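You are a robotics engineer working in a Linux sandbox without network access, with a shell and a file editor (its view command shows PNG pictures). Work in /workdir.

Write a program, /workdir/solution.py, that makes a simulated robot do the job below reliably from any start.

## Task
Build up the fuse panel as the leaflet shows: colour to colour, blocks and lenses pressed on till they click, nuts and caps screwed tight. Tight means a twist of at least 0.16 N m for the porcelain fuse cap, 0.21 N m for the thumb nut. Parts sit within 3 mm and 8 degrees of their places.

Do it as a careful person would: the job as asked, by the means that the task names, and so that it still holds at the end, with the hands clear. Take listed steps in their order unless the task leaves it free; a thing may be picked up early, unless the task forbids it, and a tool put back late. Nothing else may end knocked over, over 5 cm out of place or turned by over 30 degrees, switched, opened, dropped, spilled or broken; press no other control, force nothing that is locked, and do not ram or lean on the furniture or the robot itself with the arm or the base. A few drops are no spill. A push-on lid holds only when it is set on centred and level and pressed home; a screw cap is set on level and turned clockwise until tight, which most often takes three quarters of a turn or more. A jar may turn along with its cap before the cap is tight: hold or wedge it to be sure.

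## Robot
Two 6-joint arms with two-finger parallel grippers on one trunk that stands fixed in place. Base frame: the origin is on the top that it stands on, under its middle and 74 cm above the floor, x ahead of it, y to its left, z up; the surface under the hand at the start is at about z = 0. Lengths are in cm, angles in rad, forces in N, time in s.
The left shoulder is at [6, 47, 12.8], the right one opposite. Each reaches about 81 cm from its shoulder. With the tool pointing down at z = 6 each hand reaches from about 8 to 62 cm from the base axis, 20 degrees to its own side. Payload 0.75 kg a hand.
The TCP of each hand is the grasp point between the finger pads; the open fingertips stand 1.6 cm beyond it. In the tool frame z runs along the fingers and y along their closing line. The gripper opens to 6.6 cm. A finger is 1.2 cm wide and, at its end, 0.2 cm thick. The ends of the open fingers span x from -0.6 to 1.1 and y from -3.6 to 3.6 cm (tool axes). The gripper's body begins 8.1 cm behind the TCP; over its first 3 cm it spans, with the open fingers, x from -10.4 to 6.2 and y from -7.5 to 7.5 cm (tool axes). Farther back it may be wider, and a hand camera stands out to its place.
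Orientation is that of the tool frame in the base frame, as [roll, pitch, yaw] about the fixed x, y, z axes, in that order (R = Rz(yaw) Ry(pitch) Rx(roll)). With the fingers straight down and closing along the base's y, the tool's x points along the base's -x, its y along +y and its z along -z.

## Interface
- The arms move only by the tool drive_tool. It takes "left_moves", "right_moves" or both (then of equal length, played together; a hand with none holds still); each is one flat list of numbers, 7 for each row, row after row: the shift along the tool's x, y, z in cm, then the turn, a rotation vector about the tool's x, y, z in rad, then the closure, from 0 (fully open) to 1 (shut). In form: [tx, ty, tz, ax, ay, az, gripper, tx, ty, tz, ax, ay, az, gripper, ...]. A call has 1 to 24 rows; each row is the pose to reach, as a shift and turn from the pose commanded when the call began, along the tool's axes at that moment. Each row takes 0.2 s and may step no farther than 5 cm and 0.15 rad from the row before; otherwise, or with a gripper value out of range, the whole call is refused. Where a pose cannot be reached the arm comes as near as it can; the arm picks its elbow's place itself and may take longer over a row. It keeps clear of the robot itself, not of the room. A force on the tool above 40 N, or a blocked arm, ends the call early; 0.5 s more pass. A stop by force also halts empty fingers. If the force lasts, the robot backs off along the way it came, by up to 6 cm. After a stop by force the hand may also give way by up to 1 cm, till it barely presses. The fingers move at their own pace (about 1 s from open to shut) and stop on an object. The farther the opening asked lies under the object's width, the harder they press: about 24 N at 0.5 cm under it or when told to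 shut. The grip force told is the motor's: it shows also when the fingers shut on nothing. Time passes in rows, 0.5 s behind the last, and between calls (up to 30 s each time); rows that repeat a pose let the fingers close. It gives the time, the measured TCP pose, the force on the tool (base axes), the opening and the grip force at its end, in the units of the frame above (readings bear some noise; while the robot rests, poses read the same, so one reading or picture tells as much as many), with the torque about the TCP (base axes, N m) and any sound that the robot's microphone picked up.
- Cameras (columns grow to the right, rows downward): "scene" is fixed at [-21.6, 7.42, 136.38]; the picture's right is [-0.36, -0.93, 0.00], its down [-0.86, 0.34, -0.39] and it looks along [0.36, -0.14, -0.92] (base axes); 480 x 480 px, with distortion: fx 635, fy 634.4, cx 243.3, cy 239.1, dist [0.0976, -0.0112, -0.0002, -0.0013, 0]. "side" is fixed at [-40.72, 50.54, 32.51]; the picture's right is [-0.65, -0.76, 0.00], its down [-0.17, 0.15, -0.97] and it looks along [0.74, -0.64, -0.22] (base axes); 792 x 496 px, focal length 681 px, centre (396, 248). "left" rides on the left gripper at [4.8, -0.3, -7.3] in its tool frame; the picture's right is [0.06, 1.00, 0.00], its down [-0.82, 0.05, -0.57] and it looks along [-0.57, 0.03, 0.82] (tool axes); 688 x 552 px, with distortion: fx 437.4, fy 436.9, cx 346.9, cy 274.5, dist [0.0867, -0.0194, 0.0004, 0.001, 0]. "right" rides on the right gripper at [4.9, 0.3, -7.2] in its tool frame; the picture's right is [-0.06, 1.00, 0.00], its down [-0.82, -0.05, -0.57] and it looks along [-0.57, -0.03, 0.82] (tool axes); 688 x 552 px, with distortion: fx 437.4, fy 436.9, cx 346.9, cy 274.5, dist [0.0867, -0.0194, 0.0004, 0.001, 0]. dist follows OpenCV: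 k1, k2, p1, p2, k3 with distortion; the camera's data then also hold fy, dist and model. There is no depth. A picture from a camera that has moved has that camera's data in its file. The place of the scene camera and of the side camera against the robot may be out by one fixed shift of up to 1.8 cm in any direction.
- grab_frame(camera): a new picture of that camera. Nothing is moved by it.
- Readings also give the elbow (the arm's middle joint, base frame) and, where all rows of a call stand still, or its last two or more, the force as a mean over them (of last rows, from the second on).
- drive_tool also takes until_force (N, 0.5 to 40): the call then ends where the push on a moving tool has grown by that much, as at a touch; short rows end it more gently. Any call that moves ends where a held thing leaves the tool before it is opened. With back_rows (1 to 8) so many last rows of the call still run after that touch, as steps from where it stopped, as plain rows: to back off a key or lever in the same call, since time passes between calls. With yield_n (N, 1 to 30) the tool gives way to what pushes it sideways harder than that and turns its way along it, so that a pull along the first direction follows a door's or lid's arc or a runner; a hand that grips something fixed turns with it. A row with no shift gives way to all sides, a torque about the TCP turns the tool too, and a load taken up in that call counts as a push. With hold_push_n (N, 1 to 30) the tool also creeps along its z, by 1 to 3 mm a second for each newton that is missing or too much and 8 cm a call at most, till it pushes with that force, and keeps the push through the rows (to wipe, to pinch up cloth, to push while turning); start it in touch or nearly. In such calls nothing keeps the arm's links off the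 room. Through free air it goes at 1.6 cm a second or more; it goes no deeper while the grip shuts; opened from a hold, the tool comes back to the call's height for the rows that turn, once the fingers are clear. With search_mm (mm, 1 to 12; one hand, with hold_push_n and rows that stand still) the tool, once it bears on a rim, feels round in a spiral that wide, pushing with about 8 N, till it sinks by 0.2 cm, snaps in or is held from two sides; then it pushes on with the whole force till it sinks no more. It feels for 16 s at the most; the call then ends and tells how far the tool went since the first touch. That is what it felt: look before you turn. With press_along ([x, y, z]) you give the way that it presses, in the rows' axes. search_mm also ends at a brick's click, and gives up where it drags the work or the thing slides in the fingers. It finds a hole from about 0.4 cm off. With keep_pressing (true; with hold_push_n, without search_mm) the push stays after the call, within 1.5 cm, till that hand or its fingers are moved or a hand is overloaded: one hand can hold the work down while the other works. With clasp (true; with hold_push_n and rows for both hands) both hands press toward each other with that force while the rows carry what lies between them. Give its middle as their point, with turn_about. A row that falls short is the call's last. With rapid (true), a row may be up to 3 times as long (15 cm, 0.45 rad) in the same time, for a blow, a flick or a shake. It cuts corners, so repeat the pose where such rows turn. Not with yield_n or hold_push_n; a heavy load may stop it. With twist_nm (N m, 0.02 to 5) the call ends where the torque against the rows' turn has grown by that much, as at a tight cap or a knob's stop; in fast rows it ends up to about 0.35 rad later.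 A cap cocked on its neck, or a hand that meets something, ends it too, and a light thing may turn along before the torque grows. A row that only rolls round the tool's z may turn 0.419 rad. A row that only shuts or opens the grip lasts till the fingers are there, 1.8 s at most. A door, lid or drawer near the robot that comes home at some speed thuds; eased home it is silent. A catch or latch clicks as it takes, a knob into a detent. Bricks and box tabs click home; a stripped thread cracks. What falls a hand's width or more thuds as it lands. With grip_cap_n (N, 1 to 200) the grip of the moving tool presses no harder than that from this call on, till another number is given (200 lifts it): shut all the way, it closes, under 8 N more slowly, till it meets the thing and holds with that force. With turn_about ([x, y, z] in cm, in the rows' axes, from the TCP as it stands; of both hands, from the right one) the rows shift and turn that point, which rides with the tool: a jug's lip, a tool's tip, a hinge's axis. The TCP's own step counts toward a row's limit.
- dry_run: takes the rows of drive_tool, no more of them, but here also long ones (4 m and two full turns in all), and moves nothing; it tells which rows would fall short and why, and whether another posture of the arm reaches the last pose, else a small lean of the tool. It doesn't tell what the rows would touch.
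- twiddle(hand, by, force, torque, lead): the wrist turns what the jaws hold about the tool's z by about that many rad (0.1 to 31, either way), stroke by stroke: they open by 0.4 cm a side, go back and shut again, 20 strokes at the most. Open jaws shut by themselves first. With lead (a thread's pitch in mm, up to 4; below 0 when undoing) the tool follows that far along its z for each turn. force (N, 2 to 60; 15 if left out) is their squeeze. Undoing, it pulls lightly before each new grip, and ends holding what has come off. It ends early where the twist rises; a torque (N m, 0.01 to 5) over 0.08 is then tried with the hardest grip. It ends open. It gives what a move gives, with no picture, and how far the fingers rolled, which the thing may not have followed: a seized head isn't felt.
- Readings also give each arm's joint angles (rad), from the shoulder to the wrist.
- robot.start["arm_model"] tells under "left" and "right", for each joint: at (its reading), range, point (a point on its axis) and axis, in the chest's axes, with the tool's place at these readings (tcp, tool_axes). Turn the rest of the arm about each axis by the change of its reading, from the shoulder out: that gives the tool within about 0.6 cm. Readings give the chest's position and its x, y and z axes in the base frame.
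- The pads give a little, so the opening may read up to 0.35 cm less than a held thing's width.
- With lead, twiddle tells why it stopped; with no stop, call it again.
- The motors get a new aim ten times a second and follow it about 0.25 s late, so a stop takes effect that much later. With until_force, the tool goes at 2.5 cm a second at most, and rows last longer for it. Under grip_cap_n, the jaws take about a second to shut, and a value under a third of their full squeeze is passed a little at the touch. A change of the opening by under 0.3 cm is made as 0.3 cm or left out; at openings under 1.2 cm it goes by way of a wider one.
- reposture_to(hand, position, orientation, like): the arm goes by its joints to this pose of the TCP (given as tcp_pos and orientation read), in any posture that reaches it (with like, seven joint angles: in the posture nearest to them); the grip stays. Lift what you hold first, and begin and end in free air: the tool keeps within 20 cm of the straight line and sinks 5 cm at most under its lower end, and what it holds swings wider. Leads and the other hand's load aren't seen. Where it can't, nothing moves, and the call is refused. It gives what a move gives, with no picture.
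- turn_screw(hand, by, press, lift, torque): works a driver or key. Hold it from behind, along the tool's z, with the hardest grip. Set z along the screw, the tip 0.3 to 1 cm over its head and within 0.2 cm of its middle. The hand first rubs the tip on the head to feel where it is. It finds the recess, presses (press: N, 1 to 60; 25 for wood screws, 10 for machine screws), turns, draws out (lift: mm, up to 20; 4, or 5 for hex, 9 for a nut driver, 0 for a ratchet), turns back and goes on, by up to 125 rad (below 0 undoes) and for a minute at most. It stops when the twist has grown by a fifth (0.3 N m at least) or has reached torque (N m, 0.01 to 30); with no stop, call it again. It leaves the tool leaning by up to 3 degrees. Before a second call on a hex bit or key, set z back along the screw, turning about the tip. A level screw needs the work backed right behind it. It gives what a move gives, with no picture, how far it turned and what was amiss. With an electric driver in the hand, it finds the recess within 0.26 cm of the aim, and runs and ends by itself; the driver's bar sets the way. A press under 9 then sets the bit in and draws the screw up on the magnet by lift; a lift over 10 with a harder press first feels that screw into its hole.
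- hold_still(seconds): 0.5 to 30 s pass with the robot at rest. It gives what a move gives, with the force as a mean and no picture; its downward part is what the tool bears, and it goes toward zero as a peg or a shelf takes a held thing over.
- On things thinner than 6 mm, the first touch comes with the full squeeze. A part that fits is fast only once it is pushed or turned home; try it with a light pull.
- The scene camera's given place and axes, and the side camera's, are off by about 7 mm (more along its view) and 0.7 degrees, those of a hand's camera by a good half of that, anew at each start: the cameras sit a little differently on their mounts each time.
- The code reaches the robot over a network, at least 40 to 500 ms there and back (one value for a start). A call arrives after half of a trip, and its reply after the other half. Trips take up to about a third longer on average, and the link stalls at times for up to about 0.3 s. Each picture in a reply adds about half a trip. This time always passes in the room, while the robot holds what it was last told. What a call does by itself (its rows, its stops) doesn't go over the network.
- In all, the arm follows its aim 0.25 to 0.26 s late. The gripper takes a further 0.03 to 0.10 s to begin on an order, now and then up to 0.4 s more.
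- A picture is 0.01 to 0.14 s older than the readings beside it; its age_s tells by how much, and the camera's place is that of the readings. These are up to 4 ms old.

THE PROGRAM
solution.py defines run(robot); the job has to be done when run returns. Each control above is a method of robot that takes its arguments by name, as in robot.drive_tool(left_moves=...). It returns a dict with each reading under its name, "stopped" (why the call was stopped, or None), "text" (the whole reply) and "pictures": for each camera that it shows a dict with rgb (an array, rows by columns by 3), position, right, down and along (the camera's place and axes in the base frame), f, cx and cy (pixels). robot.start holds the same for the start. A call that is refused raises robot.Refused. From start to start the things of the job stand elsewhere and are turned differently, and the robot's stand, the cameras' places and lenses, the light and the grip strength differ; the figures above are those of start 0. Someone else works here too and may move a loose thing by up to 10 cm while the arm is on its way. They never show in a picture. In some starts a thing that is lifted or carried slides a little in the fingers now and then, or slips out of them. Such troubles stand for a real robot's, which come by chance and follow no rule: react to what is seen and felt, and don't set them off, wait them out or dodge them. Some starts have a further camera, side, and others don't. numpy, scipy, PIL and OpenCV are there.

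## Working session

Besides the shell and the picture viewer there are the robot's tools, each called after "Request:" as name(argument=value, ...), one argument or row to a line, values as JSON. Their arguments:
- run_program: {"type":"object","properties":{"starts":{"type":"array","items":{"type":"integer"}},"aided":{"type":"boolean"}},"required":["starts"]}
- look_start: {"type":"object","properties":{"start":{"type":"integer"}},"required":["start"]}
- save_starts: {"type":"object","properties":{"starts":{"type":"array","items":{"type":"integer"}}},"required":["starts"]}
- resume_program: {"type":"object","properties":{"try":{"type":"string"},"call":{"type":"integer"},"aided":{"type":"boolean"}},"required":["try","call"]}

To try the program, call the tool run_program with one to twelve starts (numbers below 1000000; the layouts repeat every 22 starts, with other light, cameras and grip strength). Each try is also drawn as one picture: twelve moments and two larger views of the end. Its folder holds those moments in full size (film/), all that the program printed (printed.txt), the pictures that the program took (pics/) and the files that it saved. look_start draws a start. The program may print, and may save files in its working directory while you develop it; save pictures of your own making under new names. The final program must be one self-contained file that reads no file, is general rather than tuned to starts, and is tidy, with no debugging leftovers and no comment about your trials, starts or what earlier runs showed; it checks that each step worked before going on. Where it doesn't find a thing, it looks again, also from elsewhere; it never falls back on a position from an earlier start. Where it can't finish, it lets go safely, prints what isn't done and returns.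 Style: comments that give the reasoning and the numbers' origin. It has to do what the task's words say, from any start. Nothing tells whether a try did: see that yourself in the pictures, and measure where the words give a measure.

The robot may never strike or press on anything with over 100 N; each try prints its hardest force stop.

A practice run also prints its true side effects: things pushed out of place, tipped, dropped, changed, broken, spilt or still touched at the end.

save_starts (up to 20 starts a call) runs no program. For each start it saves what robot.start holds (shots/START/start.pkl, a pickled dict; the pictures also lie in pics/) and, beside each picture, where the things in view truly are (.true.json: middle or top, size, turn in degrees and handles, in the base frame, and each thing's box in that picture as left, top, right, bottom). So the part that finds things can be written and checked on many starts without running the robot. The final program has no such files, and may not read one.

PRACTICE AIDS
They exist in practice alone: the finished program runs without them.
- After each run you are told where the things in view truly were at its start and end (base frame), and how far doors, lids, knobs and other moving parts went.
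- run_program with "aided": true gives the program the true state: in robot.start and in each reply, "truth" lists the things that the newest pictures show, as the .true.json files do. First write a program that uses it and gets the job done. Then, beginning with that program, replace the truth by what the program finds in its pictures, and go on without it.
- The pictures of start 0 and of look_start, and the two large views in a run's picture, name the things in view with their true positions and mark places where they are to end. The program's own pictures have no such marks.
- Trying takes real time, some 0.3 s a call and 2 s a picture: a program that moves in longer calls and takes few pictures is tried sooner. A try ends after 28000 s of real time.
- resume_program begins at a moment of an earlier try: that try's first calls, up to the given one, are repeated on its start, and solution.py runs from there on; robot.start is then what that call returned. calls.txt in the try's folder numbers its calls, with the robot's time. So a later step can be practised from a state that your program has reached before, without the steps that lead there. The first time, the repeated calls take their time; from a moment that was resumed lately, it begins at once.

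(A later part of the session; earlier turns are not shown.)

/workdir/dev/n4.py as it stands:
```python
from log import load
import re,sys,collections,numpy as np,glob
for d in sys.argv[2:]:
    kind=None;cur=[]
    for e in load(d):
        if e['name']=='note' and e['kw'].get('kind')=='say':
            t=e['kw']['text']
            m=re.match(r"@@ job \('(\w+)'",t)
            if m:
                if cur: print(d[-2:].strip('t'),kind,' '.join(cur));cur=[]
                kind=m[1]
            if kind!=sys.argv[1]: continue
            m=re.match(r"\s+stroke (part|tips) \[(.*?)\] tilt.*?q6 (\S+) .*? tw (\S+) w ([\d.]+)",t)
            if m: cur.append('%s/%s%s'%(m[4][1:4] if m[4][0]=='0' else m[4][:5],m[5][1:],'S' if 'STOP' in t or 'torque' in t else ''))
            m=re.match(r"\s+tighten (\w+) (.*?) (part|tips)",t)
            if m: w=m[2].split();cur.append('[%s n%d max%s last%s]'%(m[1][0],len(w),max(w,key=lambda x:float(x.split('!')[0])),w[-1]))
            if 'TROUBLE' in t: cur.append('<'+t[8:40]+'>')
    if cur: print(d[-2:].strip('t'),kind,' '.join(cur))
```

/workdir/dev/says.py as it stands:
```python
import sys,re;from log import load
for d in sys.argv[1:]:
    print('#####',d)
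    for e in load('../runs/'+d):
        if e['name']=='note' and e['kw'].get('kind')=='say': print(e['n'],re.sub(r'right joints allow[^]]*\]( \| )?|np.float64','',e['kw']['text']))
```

```bash
cd /workdir/dev; python3 n3.py ../runs/014_start* | cut -c1-260
```

```text
block seen z [0.02 0.06 0.12 0.19 0.34] Counter({1.5: 24, 1.6: 1})
ring seen z [-0.02  0.    0.02  0.03  0.1 ] Counter({3.1: 37})
cartridge seen z [0.08 0.09 0.14 0.27 0.54] Counter({3.5: 35, 3.6: 6, 3.8: 4})
cover seen z [-0.03 -0.02  0.02  0.04  0.07] Counter({4.0: 12})
nut seen z [-0.07 -0.05  0.    0.07  0.1 ] Counter({4.4: 25})
lens seen z [-0.13 -0.05  0.02  0.07  0.15] Counter({4.5: 36, 4.6: 2})
cap seen z [0.04 0.06 0.08 0.12 0.14] Counter({None: 24, 3.1: 11, 3.2: 1})
ring

cartridge
12> 10:4.11 13:4.02 16:3.73 19:3.44 22:3.43 seen 0.11 true 3.5
12> 10:4.06 13:4.05 16:3.95 19:3.64 22:3.4 25:3.37 seen 0.19 true 3.5
12> 10:4.09 13:4.09 16:3.92 19:3.55 22:3.36 25:3.34 seen 0.19 true 3.5
13> 10:3.8 13:3.8 16:3.77 19:3.69 seen 0.45 true 3.6
13> 10:3.59 13:3.58 seen 0.41 true 3.8
13> 10:4.24 13:4.23 16:4.2 19:3.86 22:3.41 25:3.06 seen 0.16 true 3.5
13> 10:4.22 13:4.05 16:3.66 19:3.55 22:3.53 seen 0.12 true 3.5
14> 10:3.95 13:3.49 16:3.28 seen 0.13 true 3.5
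14> 10:4.04 13:3.77 16:3.4 19:3.38 seen 0.12 true 3.5
14> 10:3.74 13:3.3 16:3.29 seen 0.12 true 3.5
15> 10:4.15 13:4.07 16:3.67 19:3.51 22:3.49 seen 0.16 true 3.5
15> 10:4.12 13:4.08 16:4.06 19:3.82 22:3.46 25:3.17 seen 0.09 true 3.5
15> 10:4.05 13:3.63 16:3.4 19:3.39 seen 0.13 true 3.5
16> 10:3.9 13:3.65 16:3.44 19:3.42 seen 0.17 true 3.5
16> 10:4.09 13:3.94 16:3.5 19:3.49 seen 0.13 true 3.5
16> 10:3.92 13:3.85 16:3.63 19:3.48 22:3.47 seen 0.18 true 3.5
17> 10:3.72 13:3.68 seen 0.54 true 3.8
17> 10:4.13 13:4.13 16:3.97 19:3.63 22:3.43 25:3.41 seen 0.13 true 3.5
17> 10:3.97 13:3.5 16:3.49 seen 0.14 true 3.5
18> 10:3.99 13:3.95 16:3.8 19:3.39 22:3.31 seen 0.08 true 3.5
18> 10:3.98 13:3.78 16:3.44 19:3.44 seen 0.12 true 3.5
18> 10:3.92 13:3.78 16:3.51 19:3.4 22:3.39 seen 0.08 true 3.5
19> 10:3.99 13:3.79 16:3.48 19:3.38 22:3.36 seen 0.15 true 3.5
19> 10:4.2 13:4.18 16:4.16 19:3.76 22:3.48 25:3.2 seen 0.15 true 3.5
19> 10:4.16 13:4.16 16:4.13 19:3.82 22:3.44 25:3.12 seen 0.13 true 3.5
20> 10:3.79 13:3.38 16:3.37 seen 0.14 true 3.5
20> 10:3.88 13:3.45 16:3.44 seen 0.11 true 3.5
20> 10:4.1 13:4.09 16:3.97 19:3.53 22:3.33 25:3.28 seen 0.11 true 3.5
21> 10:4.11 13:3.77 16:3.49 19:3.47 seen 0.21 true 3.5
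21> 10:4.16 13:3.98 16:3.68 19:3.45 22:3.41 seen 0.12 true 3.5
21> 10:3.93 13:3.54 16:3.54 seen 0.09 true 3.5
4> 10:4.03 13:4.01 16:3.87 19:3.42 22:3.32 seen 0.09 true 3.5
4> 10:4.1 13:4.01 16:3.77 19:3.46 22:3.37 seen 0.17 true 3.5
4> 10:4.03 13:3.91 16:3.57 19:3.39 22:3.37 seen 0.11 true 3.5
9> 10:4.01 13:3.9 16:3.6 19:3.49 22:3.47 seen 0.18 true 3.5
9> 10:4.17 13:4.03 16:3.71 19:3.52 22:3.51 seen 0.20 true 3.5
9> 10:4.19 13:4.19 16:3.95 19:3.56 22:3.53 seen 0.10 true 3.5
cover
```

```bash
cd /workdir/dev; python3 says.py 014_start13 | grep -n "cartridge" | head -40 | cut -c1-220
```

```text
2:93 survey [(12, (0.87)), (12, (0.86))] [ 28.28 -14.93   0.02] grey cover 0.89, orange lens 0.81, brass nut 0.97, brass nut 0.92, red cartridge 0.81, green cartridge 0.85, blue cartridge 0.87, blue ring 0.87, orange len
141:345 @@ job ('cartridge', 'green') call 345 t 725.6
142:345  choose green cartridge cost 5.5 left tilt 24 [12.5  0.   3.2]
143:348  choose green cartridge cost 6.0 left tilt 24 [12.5  0.   3.2]
144:350  choose green cartridge cost 6.0 left tilt 24 [12.5  0.   3.2]
145:352  inspect left green cartridge [57.48 11.48  3.2 ] 0.85 -> (array([-0.1 ,  0.25, -0.  ]), '0.89 up 1.0')
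147:358  picked green cartridge True
149:367  inspect left green cartridge [12.46  0.12  3.2 ] 0.85 -> (array([0.05, 0.03, 0.05]), '0.93 up 1.0')
150:367  choose green cartridge cost 0.0 right tilt 0 None
151:370  inspect right green cartridge [12.5   0.15  3.25] 0.93 -> (array([ 0.2 ,  0.05, -0.01]), '0.89 up 1.0')
153:375  picked green cartridge True
154:376 @@ install ('cartridge', 'green') call 376 t 791.9
170:393  fasten cartridge False -> True
171:396  seated cartridge [ 0.07 -0.04  0.45] tilt 9.3 q 0.66 False truth ([(array([-0.19,  0.27]), 10, [3.6, 8.8])], [28.0, -14.9], -86.0)
172:399  seated cartridge [ 0.07 -0.07  0.42] tilt 8.7 q 0.74 False truth ([(array([-0.19,  0.27]), 10, [3.6, 8.8])], [28.0, -14.9], -86.0)
173:403  seated cartridge [ 0.08 -0.06  0.23] tilt 9.1 q 0.64 False truth ([(array([-0.19,  0.27]), 10, [3.6, 8.8])], [28.0, -14.9], -86.0)
174:403 TROUBLE the green cartridge is not home in its place ['_run_module_as_main', '_run_code', '<module>', 'run', 'build']
176:410  seated cartridge [ 0.11 -0.05  0.25] tilt 9.3 q 0.68 False truth ([(array([-0.19,  0.27]), 10, [3.6, 8.8])], [28.0, -14.9], -86.0)
177:415  seated cartridge [ 0.07 -0.06  0.23] tilt 9.1 q 0.64 False truth ([(array([-0.19,  0.27]), 10, [3.6, 8.8])], [28.0, -14.9], -86.0)
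178:419  seated cartridge [ 0.09 -0.06  0.28] tilt 9.0 q 0.70 False truth ([(array([-0.19,  0.27]), 10, [3.6, 8.8])], [28.0, -14.9], -86.0)
179:419  take_again cartridge
190:432  fasten cartridge True -> True
191:435  seated cartridge [ 0.01 -0.02  0.41] tilt 1.5 q 0.72 False truth ([(array([-0.  ,  0.06]), 1, [3.8, 8.6])], [28.0, -14.9], -86.0)
192:438  seated cartridge [-0.01  0.02  0.13] tilt 0.1 q 0.63 True truth ([(array([-0.  ,  0.06]), 1, [3.8, 8.6])], [28.0, -14.9], -86.0)
193:439 @@ job ('cartridge', 'red') call 439 t 933.0
194:439  choose red cartridge cost 5.1 left tilt 12 [12.5  0.   3.2]
195:442  choose red cartridge cost 5.1 left tilt 12 [12.5  0.   3.2]
196:444  inspect left red cartridge [53.34 12.5   3.2 ] 0.81 -> (array([-0.29,  0.26, -0.03]), '0.70 up 1.0')
205:451  picked red cartridge True
211:459  inspect left red cartridge [12.56  0.13  3.2 ] 0.81 -> (array([ 0.09,  0.11, -0.  ]), '0.95 up 1.0')
212:459  choose red cartridge cost 0.0 right tilt 0 None
213:462  inspect right red cartridge [12.66  0.24  3.2 ] 0.95 -> (array([0.17, 0.07, 0.05]), '0.81 up 1.0')
222:469  picked red cartridge True
223:470 @@ install ('cartridge', 'red') call 470 t 997.1
241:490  fasten cartridge False -> True
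242:493  seated cartridge [ 0.06 -0.02  0.16] tilt 0.7 q 0.67 True truth ([(array([0.01, 0.01]), 0, [3.5, 8.3])], [28.0, -14.9], -86.0)
243:494 @@ job ('cartridge', 'blue') call 494 t 1038.2
244:494  choose blue cartridge cost 5.9 left tilt 24 [12.5  0.   3.2]
245:497  choose blue cartridge cost 5.9 left tilt 24 [12.5  0.   3.2]
246:499  choose blue cartridge cost 5.9 left tilt 24 [12.5  0.   3.2]
```

```bash
cd /workdir/dev; python3 says.py 014_start13 | sed -n 152,192p | cut -c1-260; echo; python3 says.py 014_start17 | awk '/@@ job \(.cartridge., .green/{f=1} /@@ job \(.cartridge., .red/{f=0} f' | cut -c1-260
```

```text
375  refit [ 0.34 -0.03  4.63] [-0.21 -0.91 -0.83] 0.67 w 1.95
375  picked green cartridge True
376 @@ install ('cartridge', 'green') call 376 t 791.9
378  refit [ 0.34 -0.04  4.67] [-0.03  0.42  0.22] 0.63 w 1.95
378  aim [ 0.9   0.11  0.21 -0.23  0.14  0.06] 0.82 297
379    slide 0.30 {'until_force': 12} part [-6.57  2.9   5.59] tilt 0.6 q6 0.044 F [-2.6, -3.2, -0.2] tw 0.000 w 1.95/33 
380    slide  part [-6.51  3.07  5.44] tilt 0.2 q6 0.044 F [-0.2, -0.9, -0.3] tw 0.030 w 1.95/33 
381    settle 0.05  part [-6.47  3.03  5.39] tilt 0.1 q6 0.044 F [-1.1, -1.3, -0.5] tw -0.001 w 1.95/33 
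382    slide 0.20 {'until_force': 8} part [-6.59  3.12  4.55] tilt 0.7 q6 0.044 F [-0.6, -1.1, 0.5] tw 0.010 w 1.95/34 STOP 5 force
383    press 9.00 {'search_mm': 4} part [-6.66  3.23  3.87] tilt 0.7 q6 0.049 F [-1.6, -2.9, 11.2] tw -0.028 w 1.93/33 the right tool went since the first touch: [0.07, 0.02, -0.65]
385    press 10.00 1.20  part [-7.03  3.5   3.8 ] tilt 2.0 q6 0.049 F [2.1, 2.3, 9.9] tw -0.019 w 1.93/33 
386    press 13.00 1.20  part [-7.05  3.52  3.8 ] tilt 2.8 q6 0.049 F [0.8, 2.5, 14.0] tw 0.011 w 1.93/33 
387    press 16.00 1.20  part [-7.09  3.53  3.77] tilt 3.8 q6 0.049 F [2.2, 3.4, 16.1] tw -0.009 w 1.93/33 
388    press 19.00 1.20  part [-7.09  3.55  3.69] tilt 4.4 q6 0.047 F [1.7, 2.2, 20.8] tw -0.011 w 1.93/33 
389    press 1.50 1.00  part [-6.95  3.44  3.67] tilt 1.9 q6 0.049 F [-2.5, -3.2, 2.4] tw -0.012 w 1.93/33 
391    settle 0.08 3.00  part [-6.81  3.34  3.67] tilt 1.2 q6 0.049 F [-1.1, -1.5, -0.8] tw -0.012 w 1.93/34 
392    set_opening 3.48  tips [-6.81  3.35  6.64] tilt 0.6 q6 0.049 F [-1.3, -2.5, 1.3] tw -0.021 w 3.44/0 
393    slide 0.30  tips [-6.91  3.42 10.28] tilt 0.9 q6 0.054 F [1.9, 5.4, -0.3] tw -0.000 w 3.44/0 
393  fasten cartridge False -> True
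396  seated cartridge [ 0.07 -0.04  0.45] tilt 9.3 q 0.66 False truth ([(array([-0.19,  0.27]), 10, [3.6, 8.8])], [28.0, -14.9], -86.0)
399  seated cartridge [ 0.07 -0.07  0.42] tilt 8.7 q 0.74 False truth ([(array([-0.19,  0.27]), 10, [3.6, 8.8])], [28.0, -14.9], -86.0)
403  seated cartridge [ 0.08 -0.06  0.23] tilt 9.1 q 0.64 False truth ([(array([-0.19,  0.27]), 10, [3.6, 8.8])], [28.0, -14.9], -86.0)
403 TROUBLE the green cartridge is not home in its place ['_run_module_as_main', '_run_code', '<module>', 'run', 'build']
403  empty_hands lost False
410  seated cartridge [ 0.11 -0.05  0.25] tilt 9.3 q 0.68 False truth ([(array([-0.19,  0.27]), 10, [3.6, 8.8])], [28.0, -14.9], -86.0)
415  seated cartridge [ 0.07 -0.06  0.23] tilt 9.1 q 0.64 False truth ([(array([-0.19,  0.27]), 10, [3.6, 8.8])], [28.0, -14.9], -86.0)
419  seated cartridge [ 0.09 -0.06  0.28] tilt 9.0 q 0.70 False truth ([(array([-0.19,  0.27]), 10, [3.6, 8.8])], [28.0, -14.9], -86.0)
419  take_again cartridge
421    slide 0.50 {'until_force': 14} tips [-6.4   3.12  8.05] tilt 0.3 q6 1.770 F [-1.1, -3.1, 0.0] tw -0.031 w 4.74/0 
422    slide 0.25 {'until_force': 14} tips [-6.46  3.17  6.74] tilt 0.4 q6 1.770 F [0.9, 1.0, 0.6] tw -0.060 w 4.74/0 
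423    settle 0.12 2.00  tips [-6.27  3.24  6.73] tilt 0.4 q6 1.778 F [0.7, 0.5, 1.4] tw 0.012 w 4.74/0 
424    set_opening 0.00  tips [-6.23  3.2   6.73] tilt 0.4 q6 1.777 F [-1.3, -2.8, -0.7] tw 0.039 w 1.95/33 
425    press 10.00 1.20  part [-6.69  3.13  3.59] tilt 0.7 q6 1.777 F [-0.9, -2.8, 14.9] tw 0.027 w 1.95/32 
426    press 13.00 1.20  part [-6.7   3.12  3.58] tilt 1.0 q6 1.777 F [-0.1, -1.2, 15.1] tw 0.046 w 1.95/33 
427    press 1.50 1.00  part [-6.61  3.04  3.58] tilt 0.5 q6 1.777 F [-2.1, -5.2, 2.2] tw 0.047 w 1.95/33 
430    settle 0.08 3.00  part [-6.54  2.99  3.58] tilt 0.5 q6 1.777 F [-0.4, -1.7, 0.7] tw -0.016 w 1.95/33 
431    set_opening 3.48  tips [-6.22  3.15  6.5 ] tilt 0.4 q6 1.777 F [-0.1, -1.2, 1.4] tw -0.002 w 3.45/0 
432    slide 0.30  tips [-6.08  3.08 10.07] tilt 1.5 q6 1.775 F [1.6, 1.3, -0.6] tw 0.020 w 3.45/0 
432  fasten cartridge True -> True
435  seated cartridge [ 0.01 -0.02  0.41] tilt 1.5 q 0.72 False truth ([(array([-0.  ,  0.06]), 1, [3.8, 8.6])], [28.0, -14.9], -86.0)
438  seated cartridge [-0.01  0.02  0.13] tilt 0.1 q 0.63 True truth ([(array([-0.  ,  0.06]), 1, [3.8, 8.6])], [28.0, -14.9], -86.0)

345 @@ job ('cartridge', 'green') call 345 t 624.8
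345  choose green cartridge cost 5.2 left tilt 0 [10.   5.   3.2]
348  choose green cartridge cost 5.2 left tilt 0 [10.   5.   3.2]
350  inspect left green cartridge [25.03  8.3   3.2 ] 0.83 -> (array([-0.24, -0.31,  0.02]), '0.86 up 1.0')
356  refit [0.36 0.   3.85] [-0.29  1.38 -0.31] 0.57 w 1.96
356  picked green cartridge True
358  refit [ 0.37 -0.    3.89] [0.11 0.4  0.46] 0.51 w 1.96
363  inspect left green cartridge [10.21  4.7   3.2 ] 0.83 -> (array([-0.03, -0.01,  0.02]), '0.82 up 1.0')
363  choose green cartridge cost 0.0 right tilt 0 None
366  inspect right green cartridge [10.17  4.7   3.22] 0.82 -> (array([0.15, 0.08, 0.02]), '0.88 up 1.0')
373  refit [0.48 0.01 4.44] [-0.19 -0.16 -0.51] 0.64 w 1.93
373  picked green cartridge True
374 @@ install ('cartridge', 'green') call 374 t 673.4
376  refit [0.48 0.02 4.48] [-0.03  0.42  0.19] 0.58 w 1.93
376  aim [ 0.85 -0.03 -0.11 -0.23  0.02  0.11] 0.81 308
377    slide 0.30 {'until_force': 12} part [-6.38  2.76  5.64] tilt 0.4 q6 -0.016 F [-0.9, -3.5, -1.4] tw 0.056 w 1.93/33 
378    slide  part [-6.67  2.92  5.48] tilt 0.3 q6 -0.016 F [-1.7, -3.8, 0.2] tw 0.011 w 1.93/33 
379    slide  part [-6.51  3.01  5.21] tilt 0.2 q6 -0.016 F [-2.7, -4.4, -1.3] tw 0.041 w 1.93/33 
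379    settle 0.05  part [-6.51  3.01  5.21] tilt 0.2 q6 -0.016 F [-2.7, -4.4, -1.3] tw 0.041 w 1.93/33 
380    slide 0.20 {'until_force': 8} part [-6.64  3.08  4.52] tilt 0.5 q6 -0.016 F [0.4, 0.9, 1.9] tw 0.034 w 1.93/33 STOP 4 force
381    press 9.00 {'search_mm': 4} part [-6.72  3.21  3.73] tilt 0.5 q6 -0.014 F [-3.2, -5.5, 8.3] tw 0.021 w 1.93/33 the right tool went since the first touch: [0.14, 0.08, -0.77]
383    press 10.00 1.20  part [-6.78  3.23  3.72] tilt 0.9 q6 -0.014 F [-1.3, 0.8, 11.8] tw 0.002 w 1.93/33 
384    press 13.00 1.20  part [-6.84  3.26  3.68] tilt 1.4 q6 -0.014 F [-0.8, -1.0, 14.0] tw 0.031 w 1.93/33 
385    press 1.50 1.00  part [-6.77  3.22  3.69] tilt 1.1 q6 -0.014 F [-2.9, -4.2, 1.1] tw 0.041 w 1.93/33 
385    settle 0.08 3.00  part [-6.77  3.22  3.69] tilt 1.1 q6 -0.014 F [-2.9, -4.2, 1.1] tw 0.041 w 1.93/33 
386    set_opening 3.48  tips [-7.16  3.43  6.52] tilt 0.8 q6 -0.014 F [-1.9, -3.3, 1.2] tw -0.015 w 3.44/0 
387    slide 0.30  tips [-7.19  3.43 10.25] tilt 0.7 q6 -0.017 F [0.8, 2.9, -0.6] tw -0.065 w 3.44/0 
387  fasten cartridge False -> True
391  seated cartridge [-0.03  0.09  0.54] tilt 4.3 q 0.62 False truth ([(array([-0.15,  0.08]), 4, [3.8, 8.7])], [28.5, -13.7], -91.0)
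396  seated cartridge [-0.01  0.07  0.23] tilt 3.5 q 0.70 True truth ([(array([-0.15,  0.08]), 4, [3.8, 8.7])], [28.5, -13.7], -91.0)
```

```bash
cd /workdir/dev; python3 says.py 014_start9 | awk '$1>=385 && $1<=400' | cut -c1-250; echo ...; python3 says.py 014_start9 | awk '$1>=585 && $1<=700' | cut -c1-250 | head -90
```

```text
386  refit [ 0.32 -1.06  2.08] [-0.48 -0.04 -0.76] 0.21 w 0.83
386  picked grey cover True
387 @@ install ('cover', 'grey') call 387 t 736.6
390  refit [ 0.45 -1.06  2.06] [ 1.3  -0.16  2.94] 0.25 w 0.83
390 TROUBLE the panel is not where it was ['build', 'install', 'insert', 'take_aim']
394  refit [ 0.42 -1.06  2.06] [-0.31  0.   -1.1 ] 0.21 w 0.83
399  inspect right grey cover [ 44.7  -25.21  -0.28] 0.84 -> None
399  search cover grey [ 44.7  -25.21]
...
592    hold tips [10.76 -3.9   4.93] tilt 0.9 q6 -2.803 F [0.3, -3.5, -0.4] tw -0.064 w 2.82/33 
595    stroke tips [10.58 -4.01  4.78] tilt 0.6 q6 2.815 F [1.1, -1.8, 0.3] tw 0.024 w 2.69/33  [(array([-0.02,  0.04]), 0, [4.7, 6.2])]
603    hold tips [10.75 -3.93  4.74] tilt 0.1 q6 -2.824 F [0.5, -0.5, 1.6] tw 0.011 w 2.78/33 
606    stroke tips [10.58 -3.98  4.6 ] tilt 0.2 q6 2.815 F [-0.1, -2.4, 6.7] tw -0.021 w 2.69/33  [(array([-0.02,  0.04]), 0, [4.6, 6.1])]
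615    hold tips [10.8  -3.72  4.67] tilt 0.5 q6 -2.822 F [0.3, -0.8, 1.4] tw 0.032 w 2.82/33 
618    stroke tips [10.5  -3.82  4.48] tilt 0.5 q6 2.836 F [1.8, -0.5, 5.4] tw -0.001 w 2.69/34  [(array([-0.02,  0.04]), 0, [4.5, 6.0])]
627    hold tips [10.75 -3.9   4.65] tilt 0.4 q6 -2.817 F [1.1, -3.5, 2.1] tw 0.016 w 2.82/33 
634    stroke tips [10.65 -4.61  4.56] tilt 2.0 q6 2.813 F [0.7, 2.2, 6.8] tw 0.116 w 2.66/33  [(array([0.08, 0.05]), 0, [4.4, 5.9])]
643    hold tips [10.5  -3.53  4.64] tilt 1.0 q6 -2.824 F [2.6, -0.7, 0.3] tw 0.022 w 2.69/33 
644    stroke tips [10.74 -3.63  4.63] tilt 1.0 q6 -2.285 F [0.5, 1.1, 0.8] tw -0.319 w 2.69/33 STOP 15 torque grew by the amount asked [(array([0.08, 0.05]), 0, [4.4, 5.9])]
645    tighten False 0.00 0.11 tips [10.74 -3.64  4.63] tilt 1.0 q6 -2.286 F [0.3, 1.3, 1.9] tw 0.114 w 2.69/33 
651    hold tips [10.43 -3.78  4.68] tilt 0.5 q6 -2.834 F [2.8, -2.2, 3.5] tw 0.013 w 2.85/33 
652    stroke tips [10.44 -3.78  4.68] tilt 0.6 q6 -2.808 F [0.8, 1.1, 1.8] tw -0.168 w 2.85/33 STOP 3 torque grew by the amount asked [(array([0.08, 0.05]), 0, [4.4, 5.9])]
653    tighten False 0.00 0.16 tips [10.44 -3.78  4.68] tilt 0.5 q6 -2.810 F [-0.4, 0.9, 1.0] tw 0.164 w 2.85/33 
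659    hold tips [10.45 -3.78  4.79] tilt 0.5 q6 -2.831 F [3.4, -1.5, 2.3] tw 0.143 w 2.85/33 
660    stroke tips [10.44 -3.81  4.78] tilt 0.6 q6 -2.779 F [-0.2, 1.4, 1.6] tw -0.149 w 2.85/33 STOP 3 torque grew by the amount asked [(array([0.08, 0.05]), 0, [4.4, 5.9])]
661    tighten False 0.00 0.37 tips [10.44 -3.81  4.78] tilt 0.6 q6 -2.780 F [0.9, 0.6, 1.1] tw 0.374 w 2.85/33 
665    hold tips [10.45 -3.76  4.8 ] tilt 0.5 q6 -2.820 F [3.4, -1.9, 0.2] tw 0.041 w 2.82/33 
666    stroke tips [10.44 -3.78  4.8 ] tilt 0.4 q6 -2.806 F [0.2, 1.3, -0.2] tw -0.140 w 2.82/33 STOP 3 torque grew by the amount asked [(array([0.08, 0.05]), 0, [4.4, 5.9])]
667    tighten False 0.00 0.39 tips [10.44 -3.78  4.8 ] tilt 0.4 q6 -2.806 F [0.6, 0.4, 1.0] tw 0.395 w 2.82/33 
671    hold tips [10.43 -3.78  4.76] tilt 0.3 q6 -2.831 F [3.2, 0.7, 1.1] tw 0.064 w 2.82/32 
672    stroke tips [10.41 -3.82  4.76] tilt 0.3 q6 -2.819 F [0.6, 1.5, -0.2] tw -0.110 w 2.82/33 STOP 3 torque grew by the amount asked [(array([0.08, 0.05]), 0, [4.4, 5.9])]
673    tighten False 0.00 0.51 tips [10.41 -3.82  4.76] tilt 0.3 q6 -2.815 F [0.6, 0.5, 0.2] tw 0.512 w 2.82/33 
678    hold tips [10.42 -3.81  4.78] tilt 0.5 q6 -2.831 F [4.2, -1.4, 5.2] tw 0.173 w 2.82/33 
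679    stroke tips [10.43 -3.83  4.78] tilt 0.4 q6 -2.815 F [-0.4, 1.8, -0.9] tw 0.114 w 2.78/33 STOP 3 torque grew by the amount asked [(array([0.08, 0.05]), 0, [4.4, 5.9])]
680    tighten False 0.00 0.49 tips [10.43 -3.84  4.78] tilt 0.5 q6 -2.819 F [2.1, 0.8, 0.7] tw 0.494 w 2.78/33 
687    hold tips [10.42 -3.83  4.69] tilt 0.5 q6 -2.829 F [1.0, -3.0, 2.7] tw 0.117 w 2.75/33 
688    stroke tips [10.4  -3.91  4.68] tilt 0.7 q6 -2.824 F [1.4, 2.2, 0.1] tw 0.044 w 2.75/33 STOP 3 torque grew by the amount asked [(array([0.08, 0.05]), 0, [4.4, 5.9])]
689    tighten False 0.00 0.51 tips [10.4  -3.92  4.68] tilt 0.7 q6 -2.820 F [-0.1, 0.6, -0.6] tw 0.514 w 2.75/33 
695    hold tips [10.44 -3.78  4.69] tilt 0.5 q6 -2.826 F [3.4, -1.0, 4.3] tw 0.044 w 2.75/33 
696    stroke tips [10.43 -3.87  4.67] tilt 0.4 q6 -2.819 F [0.1, 2.9, -0.5] tw 0.063 w 2.75/33 STOP 3 torque grew by the amount asked [(array([0.08, 0.05]), 0, [4.4, 5.9])]
697    tighten False 0.00 0.55 tips [10.43 -3.87  4.67] tilt 0.4 q6 -2.819 F [0.9, -0.7, 0.5] tw 0.554 w 2.75/33 
```

```bash
cd /workdir/dev; python3 says.py 014_start9 | awk '$1>=395 && $1<=585' | cut -c1-210 | grep -v "slide\|settle\|set_open" | head -70; echo ...;  python3 says.py 014_start9 | awk '$1>=780 && $1<=850' | cut -c1-250 | tail -32
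```

```text
399  inspect right grey cover [ 44.7  -25.21  -0.28] 0.84 -> None
399  search cover grey [ 44.7  -25.21]
403  empty_hands lost False
408  seated cover [-0.18 -0.04 -0.03] tilt 2.8 q 0.14 True truth ([], [19.6, -24.5], 171.0)
412  seated cover [ 0.1   0.09 -0.21] tilt 0.7 q 0.08 True truth ([], [19.6, -24.5], 171.0)
412  choose grey cover cost 0.1 right tilt 0 None
414  inspect right grey cover [ 45.02 -22.28   0.05] 0.86 -> (array([0.03, 0.02, 0.04]), '0.83 up 1.0')
421  refit [ 0.27 -1.2   2.07] [ 0.21 -0.23 -0.3 ] 0.83 w 0.83
421  picked grey cover True
422 @@ install ('cover', 'grey') call 422 t 801.0
425  refit [ 0.27 -1.2   2.07] [-0.03  0.04  0.02] 0.77 w 0.83
425  aim [ 0.03 -1.16 -0.05  0.08 -0.04 -0.05] 0.76 61
432    press 1.50 1.00  part [-0.06 -0.12  4.06] tilt 0.3 q6 1.194 F [-1.4, -1.2, 0.9] tw 0.033 w 0.83/33 
434  fasten cover False -> True
437  seated cover [-0.04 -0.02  0.07] tilt 0.5 q 0.67 True truth ([(array([-0.1 , -0.02]), 0, [4.0, 5.7])], [19.6, -24.5], 171.0)
438 @@ job ('nut', 'brass') call 438 t 828.2
438  choose brass nut cost 0.0 right tilt 0 None
440  inspect right brass nut [ 40.15 -44.07   0.85] 0.97 -> (array([-0.08, -0.01,  0.03]), '0.94 up 1.0')
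446  refit [ 0.4  -0.    1.92] [ 0.16 -0.99 -0.57] 0.66 w 2.85
446  picked brass nut True
447 @@ install ('nut', 'brass') call 447 t 842.4
450  refit [ 0.4  -0.01  1.94] [0.04 0.2  0.31] 0.65 w 2.85
450  aim [ 0.74  0.35  0.53 -0.17  0.04 -0.02] 0.84 226
454    press 9.00 {'search_mm': 4} part [-10.89  -4.09   4.73] tilt 2.5 q6 -1.878 F [15.7, 11.7, 4.0] tw 0.078 w 2.69/33 the right tool went since the first touch: [-0.03, -0.15, -0.41]
457    stroke part [-10.71  -4.28   4.62] tilt 2.5 q6 2.749 F [0.2, -0.7, 2.6] tw 0.101 w 2.69/33  [(array([-0.07, -0.05]), 0, [5.1, 6.6])]
465    hold tips [-10.66  -4.05   4.77] tilt 0.2 q6 -2.826 F [2.8, 1.4, -0.8] tw 0.042 w 2.69/33 
468    stroke tips [-10.7   -4.04   4.61] tilt 0.4 q6 2.815 F [0.5, 0.5, 6.5] tw 0.034 w 2.69/33  [(array([-0.07, -0.05]), 0, [4.9, 6.4])]
476    hold tips [-10.51  -3.96   4.83] tilt 0.3 q6 -2.826 F [-0.4, 0.2, 1.5] tw -0.032 w 2.78/33 
479    stroke tips [-10.68  -3.92   4.69] tilt 0.1 q6 2.829 F [-0.3, 0.7, 5.8] tw 0.025 w 2.69/33  [(array([ 0.03, -0.04]), 0, [4.8, 6.3])]
488    hold tips [-10.41  -3.88   4.67] tilt 0.4 q6 -2.819 F [-0.2, -0.7, 0.6] tw 0.079 w 2.78/34 
491    stroke tips [-10.64  -3.81   4.52] tilt 0.5 q6 2.822 F [0.1, -1.2, 6.1] tw 0.038 w 2.69/33  [(array([ 0.03, -0.04]), 0, [4.7, 6.2])]
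500    hold tips [-10.53  -3.98   4.77] tilt 0.3 q6 -2.819 F [0.3, 0.3, -0.2] tw 0.009 w 2.82/33 
503    stroke tips [-10.64  -3.89   4.6 ] tilt 0.6 q6 2.827 F [-1.6, -1.3, 10.3] tw 0.033 w 2.69/32  [(array([ 0.03, -0.04]), 0, [4.6, 6.1])]
510    hold tips [-10.46  -3.92   4.71] tilt 0.4 q6 -2.826 F [2.0, 3.5, 0.3] tw 0.043 w 2.82/32 
513    stroke tips [-10.64  -3.9    4.57] tilt 0.5 q6 2.819 F [-3.2, -4.0, 11.0] tw 0.078 w 2.69/32  [(array([ 0.03, -0.04]), 0, [4.5, 6.0])]
521    hold tips [-10.46  -3.92   4.66] tilt 0.3 q6 -2.826 F [0.6, 0.3, -0.3] tw -0.006 w 2.78/33 
528    stroke tips [-10.68  -3.89   4.52] tilt 0.6 q6 2.766 F [-0.7, 0.8, 1.4] tw -0.145 w 2.69/33 STOP 12 torque grew by the amount asked [(array([ 0.03, -0.04]), 0, [4.4, 5.9])]
535    hold tips [-11.02  -3.97   4.59] tilt 0.3 q6 1.328 F [-0.8, -0.8, -0.3] tw 0.072 w 2.82/33 
537    tighten True 0.40 0.37 0.43 tips [-11.02  -3.96   4.59] tilt 0.3 q6 1.358 F [0.8, -1.0, -0.1] tw 0.431 w 2.82/33 
539  fasten nut False -> True
542  seated nut [-0.14  0.08 -0.07] tilt 0.9 q 0.75 True truth ([(array([ 0.03, -0.04]), 0, [4.4, 5.9])], [19.6, -24.5], 171.0)
543 @@ job ('nut', 'brass') call 543 t 1126.3
543  choose brass nut cost 0.0 right tilt 0 None
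545  inspect right brass nut [ 31.73 -49.2    0.85] 0.88 -> (array([-0.08, -0.03,  0.03]), '0.94 up 1.0')
550  refit [ 0.33 -0.    1.95] [-0.18 -0.79 -0.54] 0.70 w 2.85
550  picked brass nut True
551 @@ install ('nut', 'brass') call 551 t 1140.5
555  refit [ 0.32 -0.01  1.98] [-0.13  0.34 -0.28] 0.70 w 2.85
555  aim [ 0.75  0.03  0.74 -0.03 -0.06  0.02] 0.84 155
561    stroke part [10.7  -4.3   4.85] tilt 0.6 q6 2.793 F [1.0, -0.5, 5.9] tw 0.064 w 2.69/33  [(array([-0.03,  0.13]), 0, [5.0, 6.5])]
569    hold tips [10.72 -3.92  4.75] tilt 0.7 q6 -2.812 F [1.0, -2.5, -1.2] tw -0.082 w 2.78/33 
572    stroke tips [10.56 -4.01  4.61] tilt 1.0 q6 2.817 F [0.8, -3.7, 7.0] tw 0.021 w 2.69/33  [(array([-0.03,  0.13]), 0, [4.9, 6.4])]
581    hold tips [10.76 -3.89  4.83] tilt 0.6 q6 -2.822 F [0.4, -3.3, 1.5] tw 0.009 w 2.78/33 
584    stroke tips [10.55 -3.96  4.66] tilt 0.5 q6 2.833 F [-0.1, -7.4, 14.9] tw 0.058 w 2.69/33  [(array([-0.03,  0.13]), 0, [4.8, 6.3])]
...
780    stroke tips [10.45 -3.81  4.71] tilt 0.4 q6 -2.819 F [-0.7, 1.0, 0.5] tw -0.250 w 2.69/33 STOP 3 torque grew by the amount asked [(array([0.08, 0.05]), 0, [4.4, 5.9])]
781    tighten False 0.00 0.34 tips [10.45 -3.81  4.71] tilt 0.4 q6 -2.820 F [-0.1, 1.5, 0.2] tw 0.344 w 2.69/33 
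787    hold tips [10.44 -3.82  4.73] tilt 0.3 q6 -2.833 F [2.8, -0.2, 0.1] tw 0.059 w 2.69/33 
788    stroke tips [10.43 -3.86  4.73] tilt 0.3 q6 -2.820 F [0.3, 0.7, 0.4] tw -0.231 w 2.69/33 STOP 3 torque grew by the amount asked [(array([0.08, 0.05]), 0, [4.4, 5.9])]
789    tighten False 0.00 0.33 tips [10.43 -3.86  4.73] tilt 0.3 q6 -2.820 F [-0.2, 0.9, 0.1] tw 0.333 w 2.69/34 
794    hold tips [10.43 -3.86  4.76] tilt 0.4 q6 -2.829 F [2.9, -0.8, 2.7] tw 0.041 w 2.69/33 
795    stroke tips [10.42 -3.9   4.75] tilt 0.4 q6 -2.812 F [0.7, 1.3, -1.2] tw -0.282 w 2.69/34 STOP 3 torque grew by the amount asked [(array([0.08, 0.05]), 0, [4.4, 5.9])]
796    tighten False 0.00 0.36 tips [10.43 -3.9   4.75] tilt 0.4 q6 -2.813 F [-0.5, 1.6, -2.2] tw 0.358 w 2.69/33 
800    hold tips [10.47 -3.77  4.79] tilt 0.3 q6 -2.822 F [3.1, 0.4, 1.9] tw 0.056 w 2.69/33 
801    stroke tips [10.46 -3.81  4.79] tilt 0.3 q6 -2.803 F [0.4, 0.4, 2.3] tw -0.212 w 2.69/33 STOP 3 torque grew by the amount asked [(array([0.08, 0.05]), 0, [4.4, 5.9])]
802    tighten False 0.00 0.19 tips [10.46 -3.82  4.79] tilt 0.3 q6 -2.806 F [0.4, 1.1, 1.4] tw 0.188 w 2.69/33 
807    hold tips [10.47 -3.72  4.83] tilt 0.5 q6 -2.826 F [2.8, -2.4, 2.2] tw 0.001 w 2.69/33 
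808    stroke tips [10.46 -3.76  4.83] tilt 0.5 q6 -2.806 F [-0.1, 1.5, -0.7] tw -0.228 w 2.69/33 STOP 3 torque grew by the amount asked [(array([0.08, 0.05]), 0, [4.4, 5.9])]
809    tighten False 0.00 0.21 tips [10.46 -3.76  4.83] tilt 0.5 q6 -2.808 F [0.4, 1.4, 1.5] tw 0.207 w 2.69/33 
816    hold tips [10.46 -3.74  4.83] tilt 0.5 q6 -2.833 F [3.4, -3.1, 5.3] tw 0.042 w 2.69/33 
816 TROUBLE the nut does not get tight ['install', 'fasten', 'screw']
818  empty_hands lost False
824  seated nut [-0.16 -0.07 -0.  ] tilt 0.7 q 0.72 True truth ([(array([0.08, 0.05]), 0, [4.4, 5.9])], [19.8, -24.8], 171.0)
824  take_again nut
826    slide 0.50 {'until_force': 14} tips [10.54 -4.23  6.03] tilt 0.3 q6 1.721 F [0.5, -0.9, 0.0] tw -0.031 w 4.29/0 
827    slide 0.25 {'until_force': 14} tips [10.54 -4.22  4.75] tilt 0.3 q6 1.719 F [0.6, 1.9, 0.3] tw -0.078 w 4.29/0 
827    settle 0.12 2.00  tips [10.54 -4.22  4.75] tilt 0.3 q6 1.719 F [0.6, 1.9, 0.3] tw -0.078 w 4.29/0 
828    set_opening 0.00  tips [10.53 -4.24  4.76] tilt 0.3 q6 1.719 F [0.7, 1.1, -1.0] tw -0.141 w 2.78/33 
829    stroke part [10.92 -4.34  4.31] tilt 0.7 q6 1.868 F [0.3, 0.8, 0.9] tw -0.306 w 2.69/32 STOP 6 torque grew by the amount asked [(array([0.07, 0.15]), 0, [4.4, 5.9])]
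835    hold tips [10.45 -4.27  4.73] tilt 0.4 q6 1.326 F [0.0, 0.2, 0.2] tw 0.040 w 2.88/33 
```

```bash
cd /workdir/dev; python3 n4.py nut ../runs/014_start* | cut -c1-330; python3 says.py 014_start9 | awk '$1>=374 && $1<=387' | cut -c1-210
```

```text
12 nut .10/.69 .00/.69 .07/.69 .11/.69 .00/.69 .02/.69 .02/.69 -0.22/.69S [T n5 max0.47 last0.47]
12 nut .03/.88 .05/.78 .06/.69 .05/.69 .00/.69 .09/.69 -0.28/.69S [T n21 max0.44 last0.44]
13 nut .06/.90 -0.01/.68 .06/.68 .00/.68 .03/.68 .01/.68 -0.05/.68S [T n3 max0.43 last0.43]
13 nut .13/.68 .04/.68 .02/.68 .06/.68 .07/.68 .06/.68 .03/.68 -0.07/.70S [T n3 max0.52 last0.52]
14 nut .02/.69 .06/.69 .05/.69 .01/.69 .04/.69 .12/.69 -0.16/.69S [T n18 max0.49 last0.49]
14 nut .06/.69 .04/.69 .06/.69 .03/.69 .10/.69 .10/.69 .03/.69 -0.08/.69S [T n3 max0.54 last0.54]
15 nut .07/.69 .04/.69 .04/.69 .02/.69 .04/.69 .02/.69 -0.08/.69S [T n5 max0.50 last0.50]
15 nut .03/.69 .09/.69 .08/.69 .07/.69 .08/.69 .08/.69 -0.00/.69 -0.34/.69S [T n4 max0.48 last0.48]
16 nut .11/.70 .06/.70 .08/.70 .11/.70 .05/.70 .01/.70 .04/.70 -0.02/.70S [T n5 max0.49 last0.49]
16 nut .06/.70 .11/.70 .03/.70 .06/.70 .03/.70 .05/.70 -0.05/.70 -0.10/.70S [T n6 max0.42 last0.42]
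17 nut .07/.69 .08/.69 .07/.69 .08/.69 .07/.69 .05/.69 -0.17/.69S [T n21 max0.49 last0.49]
17 nut .11/.69 .06/.69 .07/.69 .05/.69 .02/.69 .07/.69 .04/.69 -0.30/.69S [T n4 max0.47 last0.47]
18 nut .04/.70 .01/.66 .05/.66 .04/.66 .10/.66 .05/.66 -0.03/.66 -0.27/.66S [T n4 max0.40 last0.39]
18 nut .02/.66 .08/.66 .05/.66 .03/.66 .02/.66 .08/.66 -0.04/.66S [T n3 max0.45 last0.45]
19 nut <the robot itself is in the way o> .03/.69 .04/.69 .06/.69 .05/.69 -0.01/.69 .02/.69 .18/.82 -0.17/.88S [T n4 max0.42 last0.40]
19 nut .07/.69 .06/.69 .05/.69 .08/.69 .07/.69 .03/.69 -0.00/.69 -0.02/.69S [T n4 max0.54 last0.54]
20 nut .13/.70 .10/.67 .06/.67 .08/.67 .06/.67 .09/.67 -0.09/.70S [T n20 max0.49 last0.49]
20 nut .09/.67 .09/.67 .08/.67 .04/.67 -0.01/.67 .03/.67 .08/.67 -0.18/.70S [T n4 max0.46 last0.46]
21 nut .07/.68 .05/.68 .03/.68 .02/.68 .07/.68 .07/.68 .05/.68 -0.07/.70S [T n3 max0.44 last0.44]
21 nut .04/.88 .04/.68 -0.01/.68 .04/.68 .05/.68 .01/.68 .01/.68 -0.19/.70S [T n4 max0.58 last0.57]
4 nut .04/.88 .06/.88 .05/.67 .02/.67 .07/.70 .10/.67 -0.16/.67S [F n14 max0.35 last-0.01] -0.06/.82S [T n3 max0.47 last0.47]
4 nut .01/.88 .04/.88 .00/.82 .05/.67 .09/.67 .03/.67 -0.16/.67S [T n4 max0.44 last0.44]
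9 nut .10/.69 .03/.69 .02/.69 .03/.69 .03/.69 .07/.69 -0.14/.69S [T n3 max0.43 last0.43]
9 nut .06/.69 .02/.69 .05/.69 .02/.69 -0.02/.69 -0.00/.69 .11/.66 -0.31/.69S [F n2 max0.11 last0.11] -0.16/.85S [F n2 max0.16 last0.16] -0.14/.85S [F n2 max0.37 last0.37] -0.14/.82S [F n2 max0.39 last0.39] -0.11/.82S [F n2 max0.51 last0.51] .11/.78S [F n2 max0.49 last0.49] .04/.75S [F n2 max0.51 last0.51] .06/.75S [F n2 max0.55 
374    slide 0.30  tips [ 6.5   2.61 10.81] tilt 1.3 q6 0.185 F [-0.3, 1.4, -1.1] tw 0.053 w 3.46/0 
374  fasten cartridge False -> True
377  seated cartridge [0.05 0.07 0.1 ] tilt 1.9 q 0.56 True truth ([(array([ 0.12, -0.03]), 2, [3.5, 8.4])], [19.6, -24.5], 171.0)
378 @@ job ('cover', 'grey') call 378 t 722.8
378  choose grey cover cost 0.1 right tilt 0 None
380  inspect right grey cover [ 44.68 -25.16   0.04] 0.88 -> (array([ 0.03, -0.06,  0.05]), '0.84 up 1.0')
386  refit [ 0.32 -1.06  2.08] [-0.48 -0.04 -0.76] 0.21 w 0.83
386  picked grey cover True
387 @@ install ('cover', 'grey') call 387 t 736.6
```

```bash
cd /workdir/dev; python3 says.py 014_start20 | awk '$1>=960 && $1<=985' | cut -c1-230; echo; python3 says.py 014_start21 | awk '$1>=825 && $1<=850' | cut -c1-230; echo;  python3 says.py 014_start19 | awk '$1>=1012 && $1<=1045' | cut -c1-230; cat log.py | head -60; cat m4.py
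```

```text
963  inspect left white cap [12.59  4.91  3.6 ] 0.89 -> (array([ 0.14, -0.  ,  0.  ]), '0.92 up 1.0')
963  choose white cap cost 0.0 right tilt 0 None
966  inspect right white cap [12.73  4.9   3.6 ] 0.92 -> (array([ 0.02, -0.16,  0.02]), '0.86 up 1.0')
970 TROUBLE the robot itself is in the way of the right hand ['build', 'fetch', 'pick', 'approach']
970  empty_hands lost False
975  seated cap [-0.01  0.03  0.33] tilt 0.5 q 0.16 False truth ([], [27.5, -9.9], -90.0)
978  seated cap [ 0.02  0.06 -0.04] tilt 1.0 q 0.17 True truth ([], [27.5, -9.9], -90.0)
981  seated cap [0.04 0.03 0.03] tilt 0.4 q 0.17 True truth ([], [27.5, -9.9], -90.0)
981  choose white cap cost 0.0 right tilt 0 None
983  inspect right white cap [12.75  4.74  3.62] 0.86 -> (array([-0.  , -0.02,  0.02]), '0.85 up 1.0')

828  inspect left white cap [12.5   2.35  3.61] 0.94 -> (array([0.04, 0.  , 0.08]), '0.96 up 1.0')
828  choose white cap cost 0.0 right tilt 0 None
831  inspect right white cap [12.54  2.35  3.68] 0.96 -> (array([ 0.15,  0.04, -0.06]), '0.88 up 1.0')
835 TROUBLE the robot itself is in the way of the right hand ['build', 'fetch', 'pick', 'approach']
835  empty_hands lost False
841  seated cap [ 0.01 -0.01  0.24] tilt 1.0 q 0.21 True truth ([], [28.2, -13.2], -89.0)
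845  seated cap [0.02 0.06 0.24] tilt 1.4 q 0.25 True truth ([], [28.2, -13.2], -89.0)
849  seated cap [-0.02 -0.07 -0.17] tilt 1.0 q 0.24 True truth ([], [28.2, -13.2], -89.0)
849  choose white cap cost 0.0 right tilt 0 None

1013    tighten True 0.32 0.18 0.32 0.32 tips [-0.21  3.43  6.68] tilt 0.9 q6 0.367 F [-0.3, -1.2, 0.3] tw 0.317 w 3.97/29 
1015  fasten cap False -> True
1018  seated cap [0.1  0.04 0.06] tilt 0.5 q 0.77 True truth ([], [28.7, -14.2], -90.0)
1019 @@ job ('cap', 'white') call 1019 t 2138.8
1019  choose white cap cost 11.1 right tilt 0 [12.5  -7.5   2.07]
1021  choose white cap cost 11.1 right tilt 0 [12.5  -7.5   2.07]
1023  inspect right white cap [10.69 -6.32  2.07] 0.96 -> (array([ 0.03,  0.02, -0.07]), '0.98 up -0.0')
1024 TROUBLE something is in the way of the right hand ['build', 'fetch', 'pick', 'approach']
1024  empty_hands lost False
1029  seated cap [ 0.08  0.01 -0.08] tilt 1.1 q 0.22 True truth ([], [28.7, -14.2], -90.0)
1032  seated cap [ 0.07  0.03 -0.04] tilt 0.3 q 0.19 True truth ([], [28.7, -14.2], -90.0)
1035  seated cap [-0.08 -0.08 -0.18] tilt 1.3 q 0.22 True truth ([], [28.7, -14.2], -90.0)
1035  choose white cap cost 10.8 right tilt 24 [12.5  -7.5   2.07]
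1037  choose white cap cost 10.8 right tilt 24 [12.5  -7.5   2.07]
1039  choose white cap cost 10.8 right tilt 24 [12.5  -7.5   2.07]
1041  inspect right white cap [10.72 -6.3   1.99] 0.98 -> (array([-0.26,  0.08,  0.02]), '0.95 up -0.0')
import pickle,time,cv2
class Logged:
    def __init__(s,robot):
        s.r=robot;s.Refused=robot.Refused;s.start=robot.start;s.n=0;s.f=open('log.pkl','wb');s.t0=time.time()
        s.dump('start',{},robot.start)
    def dump(s,name,kw,r):
        d={k:v for k,v in r.items() if k!='pictures'};d['pictures']={}
        for c,p in r.get('pictures',{}).items():
            d['pictures'][c]={k:v for k,v in p.items() if k!='rgb'}
            d['pictures'][c]['jpg']=cv2.imencode('.jpg',p['rgb'][:,:,::-1],[cv2.IMWRITE_JPEG_QUALITY,98,cv2.IMWRITE_JPEG_SAMPLING_FACTOR,cv2.IMWRITE_JPEG_SAMPLING_FACTOR_444])[1].tobytes()
        pickle.dump(dict(n=s.n,name=name,kw=kw,r=d,t=time.time()-s.t0),s.f);s.f.flush()
    def note(s,**kw): pickle.dump(dict(n=s.n,name='note',kw=kw,r={'pictures':{}},t=time.time()-s.t0),s.f);s.f.flush()
    def __getattr__(s,name):
        def call(**kw):
            r=getattr(s.r,name)(**kw);s.n+=1;s.dump(name,kw,r);return r
        return call
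def load(d):
    L=[]
    with open(d+'/log.pkl','rb') as f:
        while True:
            try: L.append(pickle.load(f))
            except Exception: break
    return L
def rgb(p):
    import numpy as np
    return cv2.imdecode(np.frombuffer(p['jpg'],np.uint8),1)[:,:,::-1].copy()
from rp import *
def at(d,call):
    L=load('../runs/'+d);b=Builder(Fake(L))
    e=[e for e in L if e['name']=='note' and e['kw'].get('kind')=='state' and e['n']<=call][-1]
    load_state(b,e['kw']['state'])
    r=[x for x in L if x['n']<=e['n'] and 'left_width' in x['r']][-1]['r']
    for a in b.arms.values(): a.take(r)
    return b,L
def show(b,T,name='t.png',extra=[]):
    h=np.maximum(T.known,0);u=b.scene.unknown_heights()
    im=np.dstack([np.clip(h*25,0,255),np.clip(h*12,0,255),np.clip(u*25,0,255)]).astype(np.uint8)
    for p in extra: im[cells(p)]=(0,255,0)
    cv2.imwrite('../v/'+name,cv2.resize(im[::-1,::-1],None,fx=1.6,fy=1.6,interpolation=cv2.INTER_NEAREST))
if __name__=='__main__':
    b,L=at('012_start9',900)
    print([(str(p),p.waist,p.pose[:3,2],round(p.score,2)) for p in b.scene.loose],b.scene.panel[:3,3],yaw_of(b.scene.panel))
    p=b.candidates('cap','white')[0];P=Planner(b.scene,b.arms,p);show(b,P.terrain,extra=[p.points])
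    print(P.picks(p))
    for arm,heading,turn in product((P.left,P.right),closing_headings(p),(0,QUARTER,-QUARTER)):
        turning = rot(-turn * attitude(heading)[:, 1])
        if turn and (turning @ p.pose[:3, 2])[2] < p.pose[2, 2] + .5: continue
        for tilt in (-np.sign(turn) * np.radians([35, 45, 55]) if turn else np.radians([0, 20, -20, 35, -35])):
            R=attitude(heading,tilt);tool=pose(R,p.waist-R@[PAD,0,TIP-.8]);q=inverse(arm.shoulder,tool)
            f,bd=arm_points(arm,q,6.) if q is not None else (None,None)
            print(arm.hand,round(np.degrees(heading)),round(turn,1),round(np.degrees(tilt)),q,q is not None and ('%.2f %.2f %.2f'%(arm.leeway(q).min(),sunk(f,P.terrain.close),sunk(bd,P.terrain.near))))
```

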